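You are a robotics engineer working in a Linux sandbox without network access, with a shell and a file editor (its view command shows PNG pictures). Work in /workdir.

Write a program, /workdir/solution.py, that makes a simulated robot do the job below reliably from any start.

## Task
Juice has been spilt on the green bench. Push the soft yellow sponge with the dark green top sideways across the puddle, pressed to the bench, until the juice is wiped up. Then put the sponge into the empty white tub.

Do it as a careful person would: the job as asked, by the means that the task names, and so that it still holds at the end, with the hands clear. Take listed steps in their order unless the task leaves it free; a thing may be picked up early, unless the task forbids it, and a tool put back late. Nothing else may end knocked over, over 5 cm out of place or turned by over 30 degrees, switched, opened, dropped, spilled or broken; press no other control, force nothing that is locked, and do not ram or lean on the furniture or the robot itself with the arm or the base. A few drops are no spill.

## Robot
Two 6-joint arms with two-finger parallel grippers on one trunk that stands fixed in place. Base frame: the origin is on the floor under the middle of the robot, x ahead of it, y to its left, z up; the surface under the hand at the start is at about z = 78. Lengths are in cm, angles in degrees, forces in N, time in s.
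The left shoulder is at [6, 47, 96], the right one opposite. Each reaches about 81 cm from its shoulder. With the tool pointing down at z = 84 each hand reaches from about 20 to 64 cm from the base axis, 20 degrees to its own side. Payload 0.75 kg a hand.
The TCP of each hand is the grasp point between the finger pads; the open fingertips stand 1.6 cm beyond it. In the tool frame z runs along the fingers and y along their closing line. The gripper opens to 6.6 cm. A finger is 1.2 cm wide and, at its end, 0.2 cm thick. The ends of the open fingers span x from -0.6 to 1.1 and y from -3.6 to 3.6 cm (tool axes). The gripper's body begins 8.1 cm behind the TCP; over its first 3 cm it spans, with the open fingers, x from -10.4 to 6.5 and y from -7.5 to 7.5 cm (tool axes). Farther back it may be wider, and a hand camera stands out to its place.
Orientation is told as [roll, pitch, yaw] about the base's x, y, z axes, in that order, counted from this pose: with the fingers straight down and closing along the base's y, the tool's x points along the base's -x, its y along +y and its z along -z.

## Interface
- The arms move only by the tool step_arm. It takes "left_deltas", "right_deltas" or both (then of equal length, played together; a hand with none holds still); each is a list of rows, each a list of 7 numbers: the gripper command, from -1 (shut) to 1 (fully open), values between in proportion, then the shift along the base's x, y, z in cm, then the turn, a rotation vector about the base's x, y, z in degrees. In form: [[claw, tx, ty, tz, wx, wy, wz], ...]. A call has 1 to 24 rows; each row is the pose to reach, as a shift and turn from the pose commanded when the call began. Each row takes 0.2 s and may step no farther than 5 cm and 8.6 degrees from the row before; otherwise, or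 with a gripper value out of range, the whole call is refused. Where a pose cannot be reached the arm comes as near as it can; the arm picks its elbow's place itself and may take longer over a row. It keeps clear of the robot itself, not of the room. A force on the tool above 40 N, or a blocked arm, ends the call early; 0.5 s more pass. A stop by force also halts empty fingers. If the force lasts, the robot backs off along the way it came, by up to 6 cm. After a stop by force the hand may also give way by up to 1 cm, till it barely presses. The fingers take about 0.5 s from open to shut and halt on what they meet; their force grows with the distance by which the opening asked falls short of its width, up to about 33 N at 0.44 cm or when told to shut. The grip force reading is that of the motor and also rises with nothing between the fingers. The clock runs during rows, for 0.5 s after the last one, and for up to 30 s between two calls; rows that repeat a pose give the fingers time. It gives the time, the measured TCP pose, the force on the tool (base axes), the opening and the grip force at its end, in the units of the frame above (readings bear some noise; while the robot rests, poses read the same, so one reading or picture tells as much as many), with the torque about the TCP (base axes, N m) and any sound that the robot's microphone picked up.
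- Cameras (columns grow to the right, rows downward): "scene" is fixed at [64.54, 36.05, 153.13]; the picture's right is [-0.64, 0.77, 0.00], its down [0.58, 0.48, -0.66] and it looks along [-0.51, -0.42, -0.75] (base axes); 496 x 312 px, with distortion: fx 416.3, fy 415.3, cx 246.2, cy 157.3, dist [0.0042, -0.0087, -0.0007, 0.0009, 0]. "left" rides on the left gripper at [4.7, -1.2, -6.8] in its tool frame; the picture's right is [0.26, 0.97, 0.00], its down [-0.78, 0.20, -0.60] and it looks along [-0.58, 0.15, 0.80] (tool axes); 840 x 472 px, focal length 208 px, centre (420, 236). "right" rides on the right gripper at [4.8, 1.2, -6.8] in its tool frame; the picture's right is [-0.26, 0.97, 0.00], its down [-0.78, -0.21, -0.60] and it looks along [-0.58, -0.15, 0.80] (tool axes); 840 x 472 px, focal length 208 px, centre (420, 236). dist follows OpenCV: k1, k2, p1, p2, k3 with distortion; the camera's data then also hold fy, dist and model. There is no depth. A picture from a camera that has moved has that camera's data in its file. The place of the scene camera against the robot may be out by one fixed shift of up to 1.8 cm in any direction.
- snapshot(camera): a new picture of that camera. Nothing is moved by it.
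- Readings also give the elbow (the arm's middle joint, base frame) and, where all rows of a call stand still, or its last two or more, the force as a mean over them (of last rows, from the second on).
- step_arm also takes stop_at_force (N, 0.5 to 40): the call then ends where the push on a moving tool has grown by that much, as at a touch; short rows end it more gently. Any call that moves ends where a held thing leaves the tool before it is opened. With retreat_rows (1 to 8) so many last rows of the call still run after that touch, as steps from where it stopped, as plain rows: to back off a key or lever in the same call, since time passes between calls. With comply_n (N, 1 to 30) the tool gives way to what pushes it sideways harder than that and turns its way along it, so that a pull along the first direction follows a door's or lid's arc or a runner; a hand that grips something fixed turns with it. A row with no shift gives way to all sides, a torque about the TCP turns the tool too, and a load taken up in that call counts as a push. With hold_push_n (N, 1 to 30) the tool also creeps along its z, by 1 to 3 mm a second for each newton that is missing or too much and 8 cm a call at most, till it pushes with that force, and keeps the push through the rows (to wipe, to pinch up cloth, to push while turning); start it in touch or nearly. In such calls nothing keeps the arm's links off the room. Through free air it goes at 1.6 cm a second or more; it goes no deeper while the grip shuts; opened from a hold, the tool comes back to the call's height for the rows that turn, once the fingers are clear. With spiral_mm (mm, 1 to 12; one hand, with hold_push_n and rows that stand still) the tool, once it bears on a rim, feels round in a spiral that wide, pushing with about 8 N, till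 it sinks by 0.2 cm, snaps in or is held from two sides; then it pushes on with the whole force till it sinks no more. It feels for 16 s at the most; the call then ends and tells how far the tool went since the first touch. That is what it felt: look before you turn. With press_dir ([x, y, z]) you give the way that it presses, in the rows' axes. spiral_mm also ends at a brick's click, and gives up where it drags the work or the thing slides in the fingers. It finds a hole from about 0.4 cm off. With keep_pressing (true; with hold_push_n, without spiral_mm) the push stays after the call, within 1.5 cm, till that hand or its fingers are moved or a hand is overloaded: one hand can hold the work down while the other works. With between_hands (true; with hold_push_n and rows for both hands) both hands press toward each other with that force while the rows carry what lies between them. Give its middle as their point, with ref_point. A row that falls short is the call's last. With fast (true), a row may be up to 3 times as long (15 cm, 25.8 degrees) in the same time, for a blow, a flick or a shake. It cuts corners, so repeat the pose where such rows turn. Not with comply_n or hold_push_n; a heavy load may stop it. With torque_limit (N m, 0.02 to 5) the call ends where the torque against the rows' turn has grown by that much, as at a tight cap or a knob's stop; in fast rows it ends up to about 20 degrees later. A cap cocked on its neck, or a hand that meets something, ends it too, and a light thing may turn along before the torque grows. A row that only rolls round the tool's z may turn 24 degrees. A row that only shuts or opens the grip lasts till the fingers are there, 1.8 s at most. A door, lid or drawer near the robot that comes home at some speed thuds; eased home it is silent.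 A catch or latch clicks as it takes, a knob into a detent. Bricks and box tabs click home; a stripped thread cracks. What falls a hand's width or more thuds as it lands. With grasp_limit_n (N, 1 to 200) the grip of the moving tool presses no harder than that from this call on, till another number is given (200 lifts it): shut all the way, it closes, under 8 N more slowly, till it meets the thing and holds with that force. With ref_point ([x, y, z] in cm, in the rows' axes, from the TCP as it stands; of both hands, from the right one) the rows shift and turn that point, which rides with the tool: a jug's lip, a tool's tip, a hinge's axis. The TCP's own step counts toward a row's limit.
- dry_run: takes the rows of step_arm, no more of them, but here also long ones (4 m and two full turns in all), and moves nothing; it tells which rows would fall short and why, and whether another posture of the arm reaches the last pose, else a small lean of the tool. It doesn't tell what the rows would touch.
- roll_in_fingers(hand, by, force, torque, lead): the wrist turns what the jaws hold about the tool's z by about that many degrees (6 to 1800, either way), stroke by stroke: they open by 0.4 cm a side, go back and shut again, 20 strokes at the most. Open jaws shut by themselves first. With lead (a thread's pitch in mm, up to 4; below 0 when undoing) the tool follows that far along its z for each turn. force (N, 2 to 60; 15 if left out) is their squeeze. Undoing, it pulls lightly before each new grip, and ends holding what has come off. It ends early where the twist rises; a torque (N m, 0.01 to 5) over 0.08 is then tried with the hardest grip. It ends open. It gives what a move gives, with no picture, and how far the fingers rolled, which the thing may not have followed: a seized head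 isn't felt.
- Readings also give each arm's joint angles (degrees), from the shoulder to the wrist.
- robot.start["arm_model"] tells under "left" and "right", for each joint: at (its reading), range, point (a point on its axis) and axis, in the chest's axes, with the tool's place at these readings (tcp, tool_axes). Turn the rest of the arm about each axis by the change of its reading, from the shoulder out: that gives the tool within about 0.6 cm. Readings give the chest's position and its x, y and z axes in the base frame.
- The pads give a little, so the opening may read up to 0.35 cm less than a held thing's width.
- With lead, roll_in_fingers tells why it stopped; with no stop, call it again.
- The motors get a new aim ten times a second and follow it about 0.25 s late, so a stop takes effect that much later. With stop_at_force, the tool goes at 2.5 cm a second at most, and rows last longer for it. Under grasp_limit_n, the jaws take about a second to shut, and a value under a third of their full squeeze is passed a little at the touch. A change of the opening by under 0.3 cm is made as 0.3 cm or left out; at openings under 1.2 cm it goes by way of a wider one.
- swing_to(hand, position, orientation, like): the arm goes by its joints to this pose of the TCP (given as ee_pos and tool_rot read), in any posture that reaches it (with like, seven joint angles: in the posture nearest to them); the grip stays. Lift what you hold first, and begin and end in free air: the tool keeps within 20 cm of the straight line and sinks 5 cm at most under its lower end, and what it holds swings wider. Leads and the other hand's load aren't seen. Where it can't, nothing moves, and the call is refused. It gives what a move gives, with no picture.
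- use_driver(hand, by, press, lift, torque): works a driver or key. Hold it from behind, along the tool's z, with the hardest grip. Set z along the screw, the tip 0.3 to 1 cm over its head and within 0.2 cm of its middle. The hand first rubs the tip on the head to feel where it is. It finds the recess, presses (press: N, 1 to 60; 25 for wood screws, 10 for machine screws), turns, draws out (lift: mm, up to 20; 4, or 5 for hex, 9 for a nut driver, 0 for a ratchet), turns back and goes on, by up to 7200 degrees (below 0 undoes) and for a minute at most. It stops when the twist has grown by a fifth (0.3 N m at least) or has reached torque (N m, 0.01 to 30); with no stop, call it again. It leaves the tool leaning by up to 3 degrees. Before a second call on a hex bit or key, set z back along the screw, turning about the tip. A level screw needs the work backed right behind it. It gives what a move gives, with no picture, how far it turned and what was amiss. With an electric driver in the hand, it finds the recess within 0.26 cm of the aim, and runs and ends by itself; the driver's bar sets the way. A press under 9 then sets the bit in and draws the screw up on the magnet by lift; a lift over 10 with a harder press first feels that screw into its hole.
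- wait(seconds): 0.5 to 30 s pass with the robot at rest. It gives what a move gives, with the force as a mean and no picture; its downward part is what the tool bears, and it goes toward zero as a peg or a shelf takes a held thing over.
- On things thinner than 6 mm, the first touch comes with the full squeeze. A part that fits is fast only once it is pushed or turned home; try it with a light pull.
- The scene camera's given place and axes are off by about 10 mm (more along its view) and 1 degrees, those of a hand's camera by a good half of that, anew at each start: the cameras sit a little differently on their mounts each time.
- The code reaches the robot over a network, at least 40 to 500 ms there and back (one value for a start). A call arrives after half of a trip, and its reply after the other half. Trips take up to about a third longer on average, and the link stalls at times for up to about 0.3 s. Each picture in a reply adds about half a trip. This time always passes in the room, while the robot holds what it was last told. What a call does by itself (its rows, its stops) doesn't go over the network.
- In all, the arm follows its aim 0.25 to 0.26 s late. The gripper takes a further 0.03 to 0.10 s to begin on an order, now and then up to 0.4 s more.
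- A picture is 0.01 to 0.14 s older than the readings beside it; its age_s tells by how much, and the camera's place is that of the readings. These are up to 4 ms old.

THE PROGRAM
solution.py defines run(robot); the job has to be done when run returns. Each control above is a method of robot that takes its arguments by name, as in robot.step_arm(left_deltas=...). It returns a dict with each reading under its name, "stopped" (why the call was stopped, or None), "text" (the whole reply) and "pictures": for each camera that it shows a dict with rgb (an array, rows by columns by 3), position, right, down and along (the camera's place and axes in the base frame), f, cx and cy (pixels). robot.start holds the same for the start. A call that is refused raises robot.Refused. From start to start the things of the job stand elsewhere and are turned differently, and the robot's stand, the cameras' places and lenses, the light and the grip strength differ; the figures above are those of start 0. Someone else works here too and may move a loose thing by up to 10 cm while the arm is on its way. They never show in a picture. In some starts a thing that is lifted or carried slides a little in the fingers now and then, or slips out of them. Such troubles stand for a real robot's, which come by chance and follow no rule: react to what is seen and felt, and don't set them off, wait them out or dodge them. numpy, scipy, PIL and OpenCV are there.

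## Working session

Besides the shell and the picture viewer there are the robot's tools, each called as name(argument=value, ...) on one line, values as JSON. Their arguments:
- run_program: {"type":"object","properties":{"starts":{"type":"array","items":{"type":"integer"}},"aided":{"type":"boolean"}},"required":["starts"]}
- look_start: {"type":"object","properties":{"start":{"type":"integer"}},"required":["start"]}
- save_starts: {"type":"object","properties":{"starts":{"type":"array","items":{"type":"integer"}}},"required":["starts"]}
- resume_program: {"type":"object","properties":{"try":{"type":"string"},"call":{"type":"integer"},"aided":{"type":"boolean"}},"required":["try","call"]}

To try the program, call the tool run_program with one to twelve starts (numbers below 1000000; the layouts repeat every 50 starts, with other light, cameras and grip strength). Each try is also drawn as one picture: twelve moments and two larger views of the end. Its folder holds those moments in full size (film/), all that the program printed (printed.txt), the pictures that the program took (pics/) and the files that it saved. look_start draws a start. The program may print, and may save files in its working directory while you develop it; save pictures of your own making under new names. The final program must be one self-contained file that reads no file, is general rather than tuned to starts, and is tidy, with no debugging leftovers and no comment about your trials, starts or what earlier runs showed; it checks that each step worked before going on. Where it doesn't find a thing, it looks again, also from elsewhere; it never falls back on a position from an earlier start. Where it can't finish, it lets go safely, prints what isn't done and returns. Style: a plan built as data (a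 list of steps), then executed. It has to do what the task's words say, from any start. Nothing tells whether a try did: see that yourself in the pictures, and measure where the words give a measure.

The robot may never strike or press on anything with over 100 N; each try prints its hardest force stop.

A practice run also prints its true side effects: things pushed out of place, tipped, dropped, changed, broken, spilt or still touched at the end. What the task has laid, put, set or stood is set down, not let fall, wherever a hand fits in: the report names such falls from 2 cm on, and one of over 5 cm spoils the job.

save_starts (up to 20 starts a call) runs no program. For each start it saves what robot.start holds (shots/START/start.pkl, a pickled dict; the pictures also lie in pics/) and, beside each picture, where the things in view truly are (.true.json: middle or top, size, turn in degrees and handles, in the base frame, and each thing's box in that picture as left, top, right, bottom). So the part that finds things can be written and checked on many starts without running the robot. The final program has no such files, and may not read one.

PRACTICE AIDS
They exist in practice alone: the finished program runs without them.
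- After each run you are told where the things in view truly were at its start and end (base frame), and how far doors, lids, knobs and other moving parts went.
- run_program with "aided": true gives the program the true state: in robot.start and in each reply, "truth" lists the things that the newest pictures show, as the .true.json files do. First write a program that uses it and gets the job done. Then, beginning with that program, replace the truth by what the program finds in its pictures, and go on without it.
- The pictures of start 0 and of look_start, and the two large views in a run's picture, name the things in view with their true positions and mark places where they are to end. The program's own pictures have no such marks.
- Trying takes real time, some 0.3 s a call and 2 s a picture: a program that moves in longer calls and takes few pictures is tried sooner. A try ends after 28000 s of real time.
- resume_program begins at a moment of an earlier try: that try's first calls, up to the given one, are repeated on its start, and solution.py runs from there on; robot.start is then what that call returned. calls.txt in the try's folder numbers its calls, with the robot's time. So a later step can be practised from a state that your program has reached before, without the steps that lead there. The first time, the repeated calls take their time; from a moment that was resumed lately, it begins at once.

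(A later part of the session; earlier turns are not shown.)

run_program(starts=[294,300,301,302,303,304,305,306,307,308,309,310])

```text
start 294: the program ran to its end; ended at 169 s after 107 calls; force stops 0; side effects: none; picture: runs/041_start294/film.png
truly, at the start (base frame, cm): sponge middle [40.0, -20.9, 79.6]; spare tub middle [31.3, 22.7, 80.7], turned 9.0 degrees; rubber stamp middle [54.0, -15.0, 81.9], turned -90.0 degrees; ink pad middle [54.6, -29.0, 78.9], turned 90.0 degrees; ink pad lid middle [62.0, -29.0, 79.5], turned to 180.0 degrees (shut 0.0, open 180.0); hinge lug middle [54.2, 26.0, 79.4], turned -39.0 degrees; hinge lug middle [55.7, 27.9, 79.2], turned 125.0 degrees; white paper scrap middle [59.5, 14.5, 78.1], its own corners [[63.5, 13.6, 78.0], [61.4, 18.1, 78.0], [55.5, 15.4, 78.0], [57.6, 10.9, 78.0]], 100% lying open; hinge lug middle [54.8, 30.5, 79.2], turned 116.0 degrees
truly, at the end (base frame, cm): sponge middle [31.8, 23.0, 80.0]; spare tub middle [31.3, 22.7, 80.7], turned 9.0 degrees; hinge lug middle [54.8, 30.5, 79.2], turned 116.0 degrees; hinge lug middle [54.7, 32.3, 78.6], turned -112.0 degrees; hinge lug middle [55.8, 31.1, 80.1], turned -62.0 degrees; hinge lug middle [54.2, 26.0, 79.4], turned -39.0 degrees; hinge lug middle [54.2, 35.0, 79.7], turned 165.0 degrees; hinge lug middle [56.0, 34.5, 80.0], turned 118.0 degrees; hinge lug middle [55.7, 27.9, 79.2], turned 125.0 degrees; hinge lug middle [55.6, 36.7, 79.9], turned -76.0 degrees; ink pad middle [54.6, -29.0, 78.9], turned 90.0 degrees; hinge lug middle [56.5, 33.0, 78.6], turned 100.0 degrees; hinge lug middle [56.8, 30.2, 78.5], turned -178.0 degrees; hinge lug middle [56.0, 39.8, 78.9], turned -92.0 degrees; hinge lug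 middle [58.1, 27.4, 80.3], turned -43.0 degrees; hinge lug middle [56.4, 35.0, 79.2], turned -140.0 degrees
truly, parts that move: ink pad lid turns from 0 (shut) to 180 (open) degrees: 180 at the start, 180 to 180 on the way, 180 at the end
The juice is wiped up and the sponge is in the tub.

start 300: the program ran to its end; ended at 158 s after 96 calls; force stops 0; side effects: none; picture: runs/041_start300/film.png
truly, at the start (base frame, cm): sponge middle [36.5, -14.4, 79.6]; spare tub middle [35.2, 17.9, 80.7], turned 39.0 degrees; rubber stamp middle [54.0, -20.0, 81.9], turned -90.0 degrees; hinge lug middle [59.0, 17.7, 79.5], turned 93.0 degrees; hinge lug middle [58.1, 22.4, 80.3], turned -43.0 degrees; hinge lug middle [58.4, 21.5, 79.4], turned 1.0 degrees; hinge lug middle [59.0, 18.1, 79.8], turned 178.0 degrees; hinge lug middle [59.7, 19.7, 79.8], turned 20.0 degrees; hinge lug middle [58.9, 22.6, 78.6], turned 169.0 degrees; hinge lug middle [60.6, 17.3, 79.7], turned 99.0 degrees; turquoise parts tub middle [59.7, 25.8, 81.7], turned 82.0 degrees; white paper scrap middle [59.5, 9.5, 78.1], its own corners [[63.5, 8.6, 78.0], [61.4, 13.1, 78.0], [55.5, 10.4, 78.0], [57.6, 5.9, 78.0]], 100% lying open; hinge lug middle [58.8, 24.7, 79.6], turned -165.0 degrees; hinge lug middle [58.4, 25.8, 79.2], turned -86.0 degrees; hinge lug middle [59.4, 25.1, 79.2], turned -164.0 degrees; hinge lug middle [62.2, 18.5, 78.5], turned 28.0 degrees
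truly, at the end (base frame, cm): sponge middle [35.5, 18.1, 80.0]; spare tub middle [35.2, 17.9, 80.7], turned 38.0 degrees; ink pad middle [54.6, -34.0, 78.9], turned 90.0 degrees; rubber stamp middle [54.0, -20.0, 81.9], turned -90.0 degrees; hinge lug middle [59.1, 30.8, 79.8], turned -39.0 degrees; turquoise parts tub middle [59.7, 25.8, 81.7], turned 82.0 degrees; hinge lug middle [60.0, 29.4, 79.4], turned -65.0 degrees; hinge lug middle [60.1, 31.3, 79.2], turned -72.0 degrees; hinge lug middle [57.9, 18.1, 79.2], turned -18.0 degrees; hinge lug middle [60.7, 32.4, 79.7], turned 171.0 degrees; hinge lug middle [60.6, 34.2, 79.8], turned -125.0 degrees; hinge lug middle [59.0, 18.1, 79.8], turned 178.0 degrees; hinge lug middle [59.0, 17.7, 79.5], turned 93.0 degrees; ink pad lid middle [62.0, -34.0, 79.5], turned to 180.0 degrees (shut 0.0, open 180.0); hinge lug middle [60.6, 17.3, 79.7], turned 99.0 degrees; hinge lug middle [63.6, 32.4, 79.4], turned 168.0 degrees
truly, parts that move: ink pad lid turns from 0 (shut) to 180 (open) degrees: 180 at the start, 180 to 180 on the way, 180 at the end
The juice is wiped up and the sponge is in the tub.

start 301: the program ran to its end; ended at 142 s after 104 calls; force stops 0; side effects: none; picture: runs/041_start301/film.png
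truly, at the start (base frame, cm): sponge middle [41.4, -21.3, 79.6]; spare tub middle [36.4, 27.6, 80.7], turned -106.0 degrees; hinge lug middle [58.1, 22.4, 80.3], turned -43.0 degrees; hinge lug middle [59.0, 17.7, 79.5], turned 93.0 degrees; hinge lug middle [59.0, 18.1, 79.8], turned 178.0 degrees; hinge lug middle [59.7, 19.7, 79.8], turned 20.0 degrees; hinge lug middle [58.9, 22.6, 78.6], turned 169.0 degrees; turquoise parts tub middle [59.7, 25.8, 81.7], turned 82.0 degrees; hinge lug middle [60.6, 17.3, 79.7], turned 99.0 degrees; white paper scrap middle [59.5, 9.5, 78.1], its own corners [[63.5, 8.6, 78.0], [61.4, 13.1, 78.0], [55.5, 10.4, 78.0], [57.6, 5.9, 78.0]], 100% lying open; hinge lug middle [58.8, 24.7, 79.6], turned -165.0 degrees; hinge lug middle [59.4, 25.1, 79.2], turned -164.0 degrees; hinge lug middle [62.2, 18.5, 78.5], turned 28.0 degrees; hinge lug middle [63.1, 16.8, 78.6], turned 111.0 degrees; hinge lug middle [63.1, 25.1, 79.3], turned -24.0 degrees; hinge lug middle [63.3, 18.0, 79.4], turned 173.0 degrees
truly, at the end (base frame, cm): sponge middle [36.2, 26.9, 80.0]; spare tub middle [36.4, 27.6, 80.7], turned -106.0 degrees; ink pad middle [54.6, -34.0, 78.9], turned 90.0 degrees; rubber stamp middle [54.0, -20.0, 81.9], turned -90.0 degrees; turquoise parts tub middle [59.7, 25.8, 81.7], turned 82.0 degrees; hinge lug middle [58.1, 22.4, 80.3], turned -43.0 degrees; hinge lug middle [58.4, 25.8, 79.2], turned -86.0 degrees; hinge lug middle [59.4, 25.1, 79.2], turned -164.0 degrees; hinge lug middle [58.8, 24.7, 79.6], turned -165.0 degrees; hinge lug middle [60.0, 29.4, 79.4], turned -65.0 degrees; hinge lug middle [58.9, 22.6, 78.6], turned 169.0 degrees; hinge lug middle [60.1, 31.3, 79.2], turned -72.0 degrees; hinge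 lug middle [59.7, 19.7, 79.8], turned 20.0 degrees; hinge lug middle [62.5, 29.9, 79.8], turned -13.0 degrees; hinge lug middle [59.0, 18.1, 79.8], turned 178.0 degrees; hinge lug middle [62.2, 27.6, 79.3], turned -129.0 degrees
truly, parts that move: ink pad lid turns from 0 (shut) to 180 (open) degrees: 180 at the start, 180 to 180 on the way, 180 at the end
The juice is wiped up and the sponge is in the tub.

start 302: the program ran to its end; ended at 163 s after 98 calls; force stops 0; side effects: none; picture: runs/041_start302/film.png
truly, at the start (base frame, cm): sponge middle [42.6, -23.5, 79.6]; spare tub middle [30.5, 23.6, 80.7], turned -172.0 degrees; rubber stamp middle [54.0, -15.0, 81.9], turned -90.0 degrees; ink pad middle [54.6, -29.0, 78.9], turned 90.0 degrees; white paper scrap middle [59.5, 14.5, 78.1], its own corners [[63.5, 13.6, 78.0], [61.4, 18.1, 78.0], [55.5, 15.4, 78.0], [57.6, 10.9, 78.0]], 100% lying open; hinge lug middle [58.4, 26.5, 79.4], turned 1.0 degrees; hinge lug middle [58.1, 27.4, 80.3], turned -43.0 degrees; hinge lug middle [59.0, 23.1, 79.8], turned 178.0 degrees; hinge lug middle [59.7, 24.7, 79.8], turned 20.0 degrees; hinge lug middle [58.9, 27.6, 78.6], turned 169.0 degrees; turquoise parts tub middle [59.7, 30.8, 81.7], turned 82.0 degrees; hinge lug middle [58.8, 29.7, 79.6], turned -165.0 degrees; hinge lug middle [62.2, 23.5, 78.5], turned 28.0 degrees; hinge lug middle [58.4, 30.8, 79.2], turned -86.0 degrees; hinge lug middle [59.4, 30.1, 79.2], turned -164.0 degrees; hinge lug middle [63.1, 21.8, 78.6], turned 111.0 degrees
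truly, at the end (base frame, cm): sponge middle [31.7, 24.1, 80.0]; spare tub middle [30.5, 23.6, 80.7], turned -172.0 degrees; ink pad middle [54.6, -29.0, 78.9], turned 90.0 degrees; turquoise parts tub middle [59.7, 30.8, 81.7], turned 82.0 degrees; rubber stamp middle [54.0, -15.0, 81.9], turned -90.0 degrees; hinge lug middle [59.0, 22.7, 79.5], turned 93.0 degrees; hinge lug middle [60.6, 22.3, 79.7], turned 99.0 degrees; hinge lug middle [60.6, 39.2, 79.8], turned -125.0 degrees; hinge lug middle [63.1, 30.1, 79.3], turned -24.0 degrees; ink pad lid middle [62.0, -29.0, 79.5], turned to 180.0 degrees (shut 0.0, open 180.0); hinge lug middle [64.1, 29.5, 78.6], turned -41.0 degrees; white paper scrap middle [59.5, 14.5, 78.1], its own corners [[63.5, 13.6, 78.0], [61.4, 18.1, 78.0], [55.5, 15.4, 78.0], [57.6, 10.9, 78.0]], 100% lying open; hinge lug middle [63.1, 21.8, 78.6], turned 111.0 degrees; hinge lug middle [63.1, 50.8, 79.2], turned 4.0 degrees; hinge lug middle [60.9, 51.8, 79.0], turned 142.0 degrees; hinge lug middle [62.5, 48.9, 78.8], turned -140.0 degrees
truly, parts that move: ink pad lid turns from 0 (shut) to 180 (open) degrees: 180 at the start, 180 to 180 on the way, 180 at the end
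The juice is wiped up and the sponge is in the tub.

start 303: the program ran to its end; ended at 148 s after 99 calls; force stops 0; side effects: none; picture: runs/041_start303/film.png
truly, at the start (base frame, cm): sponge middle [32.5, -23.6, 79.6]; spare tub middle [35.2, 18.0, 80.7], turned 163.0 degrees; rubber stamp middle [54.0, -20.0, 81.9], turned -90.0 degrees; ink pad middle [54.6, -34.0, 78.9], turned 90.0 degrees; white paper scrap middle [59.5, 9.5, 78.1], its own corners [[63.5, 8.6, 78.0], [61.4, 13.1, 78.0], [55.5, 10.4, 78.0], [57.6, 5.9, 78.0]], 100% lying open; hinge lug middle [59.0, 18.1, 79.8], turned 178.0 degrees; hinge lug middle [58.1, 22.4, 80.3], turned -43.0 degrees; hinge lug middle [59.7, 19.7, 79.8], turned 20.0 degrees; hinge lug middle [56.8, 25.2, 78.5], turned -178.0 degrees; hinge lug middle [58.9, 22.6, 78.6], turned 169.0 degrees; hinge lug middle [56.0, 29.5, 80.0], turned 118.0 degrees; hinge lug middle [56.5, 28.0, 78.6], turned 100.0 degrees; turquoise parts tub middle [59.7, 25.8, 81.7], turned 82.0 degrees; hinge lug middle [58.8, 24.7, 79.6], turned -165.0 degrees; hinge lug middle [58.4, 25.8, 79.2], turned -86.0 degrees; hinge lug middle [59.4, 25.1, 79.2], turned -164.0 degrees
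truly, at the end (base frame, cm): sponge middle [36.0, 17.8, 80.0]; spare tub middle [35.2, 18.0, 80.7], turned 163.0 degrees; rubber stamp middle [54.0, -20.0, 81.9], turned -90.0 degrees; ink pad middle [54.6, -34.0, 78.9], turned 90.0 degrees; hinge lug middle [59.1, 30.8, 79.8], turned -39.0 degrees; turquoise parts tub middle [59.7, 25.8, 81.7], turned 82.0 degrees; hinge lug middle [59.4, 25.1, 79.2], turned -164.0 degrees; hinge lug middle [60.0, 29.4, 79.4], turned -65.0 degrees; hinge lug middle [60.1, 31.3, 79.2], turned -72.0 degrees; hinge lug middle [60.7, 32.4, 79.7], turned 171.0 degrees; hinge lug middle [60.6, 34.2, 79.8], turned -125.0 degrees; hinge lug middle [62.2, 27.6, 79.3], turned -129.0 degrees; hinge lug middle [59.0, 18.1, 79.8], turned 178.0 degrees; hinge lug middle [59.0, 17.7, 79.5], turned 93.0 degrees; hinge lug middle [62.1, 26.6, 78.6], turned -129.0 degrees; hinge lug middle [63.1, 25.1, 79.3], turned -24.0 degrees
truly, parts that move: ink pad lid turns from 0 (shut) to 180 (open) degrees: 180 at the start, 180 to 180 on the way, 180 at the end
The juice is wiped up and the sponge is in the tub.

start 304: the program ran to its end; ended at 131 s after 98 calls; force stops 0; side effects: none; picture: runs/041_start304/film.png
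truly, at the start (base frame, cm): sponge middle [34.2, -20.3, 79.6]; spare tub middle [37.4, 18.7, 80.7], turned -129.0 degrees; rubber stamp middle [54.0, -20.0, 81.9], turned -90.0 degrees; hinge lug middle [54.2, 19.3, 79.8], turned 56.0 degrees; hinge lug middle [54.4, 18.1, 78.6], turned 59.0 degrees; hinge lug middle [54.2, 21.0, 79.4], turned -39.0 degrees; ink pad middle [54.6, -34.0, 78.9], turned 90.0 degrees; hinge lug middle [55.8, 20.7, 79.2], turned 178.0 degrees; hinge lug middle [54.8, 25.5, 79.2], turned 116.0 degrees; hinge lug middle [55.7, 22.9, 79.2], turned 125.0 degrees; hinge lug middle [57.9, 18.1, 79.2], turned -18.0 degrees; hinge lug middle [59.0, 17.7, 79.5], turned 93.0 degrees; hinge lug middle [55.8, 26.1, 80.1], turned -62.0 degrees; white paper scrap middle [59.5, 9.5, 78.1], its own corners [[63.5, 8.6, 78.0], [61.4, 13.1, 78.0], [55.5, 10.4, 78.0], [57.6, 5.9, 78.0]], 100% lying open; hinge lug middle [58.1, 22.4, 80.3], turned -43.0 degrees; hinge lug middle [58.4, 21.5, 79.4], turned 1.0 degrees
truly, at the end (base frame, cm): sponge middle [36.4, 17.6, 80.0]; spare tub middle [37.4, 18.7, 80.7], turned -129.0 degrees; hinge lug middle [54.2, 30.0, 79.7], turned 165.0 degrees; hinge lug middle [54.7, 27.3, 78.6], turned -112.0 degrees; hinge lug middle [54.8, 25.5, 79.2], turned 116.0 degrees; hinge lug middle [55.8, 26.1, 80.1], turned -62.0 degrees; hinge lug middle [54.2, 21.0, 79.4], turned -39.0 degrees; hinge lug middle [54.2, 19.3, 79.8], turned 56.0 degrees; rubber stamp middle [54.0, -20.0, 81.9], turned -90.0 degrees; ink pad middle [54.6, -34.0, 78.9], turned 90.0 degrees; hinge lug middle [56.8, 25.2, 78.5], turned -178.0 degrees; hinge lug middle [55.7, 22.9, 79.2], turned 125.0 degrees; turquoise parts tub middle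 [59.7, 25.8, 81.7], turned 82.0 degrees; hinge lug middle [59.1, 30.8, 79.8], turned -39.0 degrees; hinge lug middle [54.4, 18.1, 78.6], turned 59.0 degrees; hinge lug middle [58.1, 22.4, 80.3], turned -43.0 degrees
truly, parts that move: ink pad lid turns from 0 (shut) to 180 (open) degrees: 180 at the start, 180 to 180 on the way, 180 at the end
The juice is wiped up and the sponge is in the tub.

start 305: the program ran to its end; ended at 129 s after 102 calls; force stops 0; side effects: none; picture: runs/041_start305/film.png
truly, at the start (base frame, cm): sponge middle [36.5, -28.1, 79.6]; spare tub middle [36.2, 11.2, 80.7], turned -96.0 degrees; hinge lug middle [54.2, 14.3, 79.8], turned 56.0 degrees; hinge lug middle [54.2, 16.0, 79.4], turned -39.0 degrees; hinge lug middle [55.8, 15.7, 79.2], turned 178.0 degrees; hinge lug middle [55.7, 17.9, 79.2], turned 125.0 degrees; hinge lug middle [54.8, 20.5, 79.2], turned 116.0 degrees; white paper scrap middle [59.5, 4.5, 78.1], its own corners [[63.5, 3.6, 78.0], [61.4, 8.1, 78.0], [55.5, 5.4, 78.0], [57.6, 0.9, 78.0]], 100% lying open; rubber stamp middle [54.0, -25.0, 81.9], turned -90.0 degrees; hinge lug middle [59.0, 13.1, 79.8], turned 178.0 degrees; hinge lug middle [55.8, 21.1, 80.1], turned -62.0 degrees; hinge lug middle [58.4, 16.5, 79.4], turned 1.0 degrees; hinge lug middle [58.1, 17.4, 80.3], turned -43.0 degrees; hinge lug middle [59.7, 14.7, 79.8], turned 20.0 degrees; hinge lug middle [54.7, 22.3, 78.6], turned -112.0 degrees; hinge lug middle [56.8, 20.2, 78.5], turned -178.0 degrees
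truly, at the end (base frame, cm): sponge middle [36.1, 10.4, 80.0]; spare tub middle [36.3, 11.3, 80.7], turned -97.0 degrees; rubber stamp middle [54.0, -25.0, 81.9], turned -90.0 degrees; hinge lug middle [54.2, 25.0, 79.7], turned 165.0 degrees; hinge lug middle [56.0, 29.8, 78.9], turned -92.0 degrees; hinge lug middle [54.7, 22.3, 78.6], turned -112.0 degrees; hinge lug middle [55.6, 26.7, 79.9], turned -76.0 degrees; hinge lug middle [56.0, 24.5, 80.0], turned 118.0 degrees; hinge lug middle [55.8, 21.1, 80.1], turned -62.0 degrees; hinge lug middle [54.8, 20.5, 79.2], turned 116.0 degrees; ink pad middle [54.6, -39.0, 78.9], turned 90.0 degrees; hinge lug middle [56.4, 25.0, 79.2], turned -140.0 degrees; hinge lug middle [56.5, 23.0, 78.6], turned 100.0 degrees; hinge lug middle [58.6, 28.5, 78.5], turned -130.0 degrees; hinge lug middle [54.2, 16.0, 79.4], turned -39.0 degrees; hinge lug middle [59.1, 25.8, 79.8], turned -39.0 degrees
truly, parts that move: ink pad lid turns from 0 (shut) to 180 (open) degrees: 180 at the start, 180 to 180 on the way, 180 at the end
The juice is wiped up and the sponge is in the tub.

start 306: the program ran to its end; ended at 163 s after 109 calls; force stops 0; side effects: none; picture: runs/041_start306/film.png
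truly, at the start (base frame, cm): sponge middle [31.4, -21.3, 79.6]; spare tub middle [35.5, 15.6, 80.7], turned -93.0 degrees; rubber stamp middle [54.0, -25.0, 81.9], turned -90.0 degrees; ink pad middle [54.6, -39.0, 78.9], turned 90.0 degrees; ink pad lid middle [62.0, -39.0, 79.5], turned to 180.0 degrees (shut 0.0, open 180.0); hinge lug middle [58.1, 17.4, 80.3], turned -43.0 degrees; hinge lug middle [59.0, 13.1, 79.8], turned 178.0 degrees; white paper scrap middle [59.5, 4.5, 78.1], its own corners [[63.5, 3.6, 78.0], [61.4, 8.1, 78.0], [55.5, 5.4, 78.0], [57.6, 0.9, 78.0]], 100% lying open; hinge lug middle [59.7, 14.7, 79.8], turned 20.0 degrees; hinge lug middle [56.0, 24.5, 80.0], turned 118.0 degrees; turquoise parts tub middle [59.7, 20.8, 81.7], turned 82.0 degrees; hinge lug middle [58.8, 19.7, 79.6], turned -165.0 degrees; hinge lug middle [59.4, 20.1, 79.2], turned -164.0 degrees; hinge lug middle [63.1, 11.8, 78.6], turned 111.0 degrees; hinge lug middle [63.3, 13.0, 79.4], turned 173.0 degrees
truly, at the end (base frame, cm): sponge middle [32.1, 8.0, 80.0]; spare tub middle [32.0, 9.0, 80.7], turned -90.0 degrees; rubber stamp middle [54.0, -25.0, 81.9], turned -90.0 degrees; ink pad middle [54.6, -39.0, 78.9], turned 90.0 degrees; hinge lug middle [56.0, 29.8, 78.9], turned -92.0 degrees; hinge lug middle [55.8, 21.1, 80.1], turned -62.0 degrees; hinge lug middle [56.0, 24.5, 80.0], turned 118.0 degrees; hinge lug middle [56.5, 23.0, 78.6], turned 100.0 degrees; hinge lug middle [58.6, 28.5, 78.5], turned -130.0 degrees; hinge lug middle [59.1, 25.8, 79.8], turned -39.0 degrees; turquoise parts tub middle [59.7, 20.8, 81.7], turned 82.0 degrees; hinge lug middle [58.1, 17.4, 80.3], turned -43.0 degrees; ink pad lid middle [62.0, -39.0, 79.5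], turned to 180.0 degrees (shut 0.0, open 180.0); hinge lug middle [58.4, 20.8, 79.2], turned -86.0 degrees; hinge lug middle [60.0, 24.4, 79.4], turned -65.0 degrees; hinge lug middle [60.1, 26.3, 79.2], turned -72.0 degrees
truly, parts that move: ink pad lid turns from 0 (shut) to 180 (open) degrees: 180 at the start, 180 to 180 on the way, 180 at the end
The juice is wiped up and the sponge is in the tub.

start 307: the program ran to its end; ended at 147 s after 99 calls; force stops 0; side effects: none; picture: runs/041_start307/film.png
truly, at the start (base frame, cm): sponge middle [40.7, -28.6, 79.6]; spare tub middle [39.4, 14.6, 80.7], turned 68.0 degrees; rubber stamp middle [59.0, -20.0, 81.9], turned -90.0 degrees; hinge lug middle [59.2, 19.3, 79.8], turned 56.0 degrees; ink pad middle [59.6, -34.0, 78.9], turned 90.0 degrees; hinge lug middle [59.2, 21.0, 79.4], turned -39.0 degrees
truly, at the end (base frame, cm): sponge middle [39.1, 14.1, 80.0]; spare tub middle [39.4, 14.6, 80.7], turned 68.0 degrees; hinge lug middle [59.2, 30.0, 79.7], turned 165.0 degrees; hinge lug middle [59.7, 27.3, 78.6], turned -112.0 degrees; hinge lug middle [59.8, 25.5, 79.2], turned 116.0 degrees; hinge lug middle [60.8, 26.1, 80.1], turned -62.0 degrees; hinge lug middle [61.0, 29.5, 80.0], turned 118.0 degrees; hinge lug middle [60.6, 31.7, 79.9], turned -76.0 degrees; hinge lug middle [61.0, 34.8, 78.9], turned -92.0 degrees; hinge lug middle [59.2, 21.0, 79.4], turned -39.0 degrees; hinge lug middle [59.2, 19.3, 79.8], turned 56.0 degrees; rubber stamp middle [59.0, -20.0, 81.9], turned -90.0 degrees; hinge lug middle [61.5, 28.0, 78.6], turned 100.0 degrees; ink pad middle [59.6, -34.0, 78.9], turned 90.0 degrees; hinge lug middle [61.4, 30.0, 79.2], turned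 -140.0 degrees; hinge lug middle [60.7, 22.9, 79.2], turned 125.0 degrees
truly, parts that move: ink pad lid turns from 0 (shut) to 180 (open) degrees: 180 at the start, 180 to 180 on the way, 180 at the end
The juice is wiped up and the sponge is in the tub.

start 308: the program ran to its end; ended at 160 s after 97 calls; force stops 0; side effects: none; picture: runs/041_start308/film.png
truly, at the start (base frame, cm): sponge middle [38.9, -12.7, 79.6]; spare tub middle [36.9, 13.3, 80.7], turned -144.0 degrees; hinge lug middle [59.8, 20.5, 79.2], turned 116.0 degrees; hinge lug middle [60.8, 21.1, 80.1], turned -62.0 degrees; hinge lug middle [60.7, 17.9, 79.2], turned 125.0 degrees; hinge lug middle [59.7, 22.3, 78.6], turned -112.0 degrees; hinge lug middle [59.2, 25.0, 79.7], turned 165.0 degrees; hinge lug middle [61.0, 24.5, 80.0], turned 118.0 degrees; hinge lug middle [63.1, 17.4, 80.3], turned -43.0 degrees; hinge lug middle [61.8, 20.2, 78.5], turned -178.0 degrees; hinge lug middle [61.5, 23.0, 78.6], turned 100.0 degrees; hinge lug middle [64.0, 12.7, 79.5], turned 93.0 degrees; hinge lug middle [60.6, 26.7, 79.9], turned -76.0 degrees; hinge lug middle [64.0, 13.1, 79.8], turned 178.0 degrees; turquoise parts tub middle [64.7, 20.8, 81.7], turned 82.0 degrees; hinge lug middle [64.7, 14.7, 79.8], turned 20.0 degrees
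truly, at the end (base frame, cm): sponge middle [37.5, 14.0, 80.0]; spare tub middle [36.8, 13.3, 80.7], turned -145.0 degrees; rubber stamp middle [59.0, -25.0, 81.9], turned -90.0 degrees; hinge lug middle [59.2, 25.0, 79.7], turned 165.0 degrees; hinge lug middle [61.0, 29.8, 78.9], turned -92.0 degrees; hinge lug middle [59.7, 22.3, 78.6], turned -112.0 degrees; hinge lug middle [60.6, 26.7, 79.9], turned -76.0 degrees; hinge lug middle [61.0, 24.5, 80.0], turned 118.0 degrees; hinge lug middle [60.8, 21.1, 80.1], turned -62.0 degrees; hinge lug middle [59.8, 20.5, 79.2], turned 116.0 degrees; ink pad middle [59.6, -39.0, 78.9], turned 90.0 degrees; hinge lug middle [61.4, 25.0, 79.2], turned -140.0 degrees; hinge lug middle [61.5, 23.0, 78.6], turned 100.0 degrees; hinge lug middle [63.6, 28.5, 78.5], turned -130.0 degrees; hinge lug middle [64.1, 25.8, 79.8], turned -39.0 degrees; hinge lug middle [61.8, 20.2, 78.5], turned -178.0 degrees
truly, parts that move: ink pad lid turns from 0 (shut) to 180 (open) degrees: 180 at the start, 180 to 180 on the way, 180 at the end
The juice is wiped up and the sponge is in the tub.

start 309: the program ran to its end; ended at 465 s after 280 calls; force stops 0; side effects: sponge was laid on the spill, not wiped over it; picture: runs/041_start309/film.png
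truly, at the start (base frame, cm): sponge middle [36.1, -21.9, 79.6]; spare tub middle [29.4, 8.1, 80.7], turned 111.0 degrees; rubber stamp middle [54.0, -20.0, 81.9], turned -90.0 degrees; ink pad middle [54.6, -34.0, 78.9], turned 90.0 degrees; ink pad lid middle [62.0, -34.0, 79.5], turned to 180.0 degrees (shut 0.0, open 180.0); hinge lug middle [54.2, 19.3, 79.8], turned 56.0 degrees; hinge lug middle [54.2, 21.0, 79.4], turned -39.0 degrees; hinge lug middle [55.8, 20.7, 79.2], turned 178.0 degrees; hinge lug middle [54.8, 25.5, 79.2], turned 116.0 degrees; hinge lug middle [55.7, 22.9, 79.2], turned 125.0 degrees; hinge lug middle [55.8, 26.1, 80.1], turned -62.0 degrees; white paper scrap middle [59.5, 9.5, 78.1], its own corners [[63.5, 8.6, 78.0], [61.4, 13.1, 78.0], [55.5, 10.4, 78.0], [57.6, 5.9, 78.0]], 100% lying open; hinge lug middle [58.1, 22.4, 80.3], turned -43.0 degrees; hinge lug middle [58.4, 21.5, 79.4], turned 1.0 degrees; hinge lug middle [59.0, 18.1, 79.8], turned 178.0 degrees; hinge lug middle [54.7, 27.3, 78.6], turned -112.0 degrees
truly, at the end (base frame, cm): sponge middle [36.1, -21.9, 79.6]; spare tub middle [29.4, 8.1, 80.7], turned 111.0 degrees; white paper scrap middle [59.5, 9.5, 78.1], its own corners [[63.5, 8.6, 78.0], [61.4, 13.1, 78.0], [55.5, 10.4, 78.0], [57.6, 5.9, 78.0]], 100% lying open; hinge lug middle [54.2, 19.3, 79.8], turned 56.0 degrees; hinge lug middle [59.0, 17.7, 79.5], turned 93.0 degrees; hinge lug middle [57.9, 18.1, 79.2], turned -18.0 degrees; hinge lug middle [55.8, 20.7, 79.2], turned 178.0 degrees; hinge lug middle [54.2, 21.0, 79.4], turned -39.0 degrees; hinge lug middle [59.0, 18.1, 79.8], turned 178.0 degrees; hinge lug middle [59.7, 19.7, 79.8], turned 20.0 degrees; hinge lug middle [55.7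, 22.9, 79.2], turned 125.0 degrees; hinge lug middle [58.4, 21.5, 79.4], turned 1.0 degrees; rubber stamp middle [54.0, -20.0, 81.9], turned -90.0 degrees; hinge lug middle [62.2, 18.5, 78.5], turned 28.0 degrees; hinge lug middle [58.1, 22.4, 80.3], turned -43.0 degrees; ink pad middle [54.6, -34.0, 78.9], turned 90.0 degrees
truly, parts that move: ink pad lid turns from 0 (shut) to 180 (open) degrees: 180 at the start, 180 to 180 on the way, 180 at the end
Could not find the tub: the white tub was not found.
Could not find the tub: the white tub was not found.
Could not find the tub: the white tub was not found.
Could not find the tub: the white tub was not found.
Could not find the tub: the white tub was not found.
Could not find the tub: the white tub was not found.
Could not find the tub: the white tub was not found.
Could not find the tub: the white tub was not found.
Could not find the tub: the white tub was not found.
Could not find the tub: the white tub was not found.
Could not find the tub: the white tub was not found.
Giving up. Not done: find the tub; clear the left hand; look for free bench; find the juice; find the sponge; take the sponge; wipe the juice up; see which hand is to take over; set the sponge down; check that the bench is dry; choose the hand for the tub; clear the other hand; look into the tub; find the sponge again; take the sponge up; put the sponge into the tub; check that the sponge is in the tub; withdraw.

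start 310: the program ran to its end; ended at 145 s after 100 calls; force stops 0; side effects: none; picture: runs/041_start310/film.png
truly, at the start (base frame, cm): sponge middle [33.9, -17.8, 79.6]; spare tub middle [35.9, 17.0, 80.7], turned 47.0 degrees; rubber stamp middle [54.0, -25.0, 81.9], turned -90.0 degrees; hinge lug middle [59.0, 13.1, 79.8], turned 178.0 degrees; hinge lug middle [59.7, 14.7, 79.8], turned 20.0 degrees; turquoise parts tub middle [59.7, 20.8, 81.7], turned 82.0 degrees; hinge lug middle [60.6, 12.3, 79.7], turned 99.0 degrees; white paper scrap middle [59.5, 4.5, 78.1], its own corners [[63.5, 3.6, 78.0], [61.4, 8.1, 78.0], [55.5, 5.4, 78.0], [57.6, 0.9, 78.0]], 100% lying open; hinge lug middle [58.8, 19.7, 79.6], turned -165.0 degrees; hinge lug middle [59.4, 20.1, 79.2], turned -164.0 degrees; hinge lug middle [62.2, 13.5, 78.5], turned 28.0 degrees; hinge lug middle [63.1, 11.8, 78.6], turned 111.0 degrees; hinge lug middle [63.1, 20.1, 79.3], turned -24.0 degrees; hinge lug middle [60.0, 24.4, 79.4], turned -65.0 degrees
truly, at the end (base frame, cm): sponge middle [35.5, 16.6, 80.0]; spare tub middle [35.9, 17.0, 80.7], turned 47.0 degrees; rubber stamp middle [54.0, -25.0, 81.9], turned -90.0 degrees; hinge lug middle [56.0, 24.5, 80.0], turned 118.0 degrees; hinge lug middle [55.8, 21.1, 80.1], turned -62.0 degrees; ink pad middle [54.6, -39.0, 78.9], turned 90.0 degrees; hinge lug middle [56.5, 23.0, 78.6], turned 100.0 degrees; hinge lug middle [58.6, 28.5, 78.5], turned -130.0 degrees; hinge lug middle [59.1, 25.8, 79.8], turned -39.0 degrees; turquoise parts tub middle [59.7, 20.8, 81.7], turned 82.0 degrees; hinge lug middle [60.0, 24.4, 79.4], turned -65.0 degrees; hinge lug middle [60.1, 26.3, 79.2], turned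 -72.0 degrees; hinge lug middle [60.6, 29.2, 79.8], turned -125.0 degrees; hinge lug middle [60.7, 27.4, 79.7], turned 171.0 degrees; hinge lug middle [62.5, 24.9, 79.8], turned -13.0 degrees; hinge lug middle [62.2, 22.6, 79.3], turned -129.0 degrees
truly, parts that move: ink pad lid turns from 0 (shut) to 180 (open) degrees: 180 at the start, 180 to 180 on the way, 180 at the end
The juice is wiped up and the sponge is in the tub.
```

```bash
cd /workdir && ls runs/041_start309/pics/*.png | head -24 | xargs -n1 basename | tr '\n' ' '; python3 - <<'E'
import glob,cv2,numpy as np
F=sorted(glob.glob('/workdir/runs/041_start309/pics/*_left.png'))[:6]
ims=[]
for f in F:
    im=cv2.resize(cv2.imread(f),None,fx=0.72,fy=0.72); cv2.putText(im,f[-12:],(3,20),0,0.7,(0,255,255),2); ims.append(im)
cv2.imwrite('/workdir/dev/m0.png',np.vstack([np.hstack(ims[:3]),np.hstack(ims[3:])]))
E
```

```text
000_left.png 000_right.png 000_scene.png 001_right.png 003_right.png 006_left.png 007_scene.png 009_left.png 012_left.png 013_right.png 015_left.png 018_left.png 021_left.png 023_left.png 026_left.png 028_left.png 035_left.png 036_scene.png 038_left.png 041_left.png 042_right.png 044_left.png 047_left.png 050_left.png 
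```

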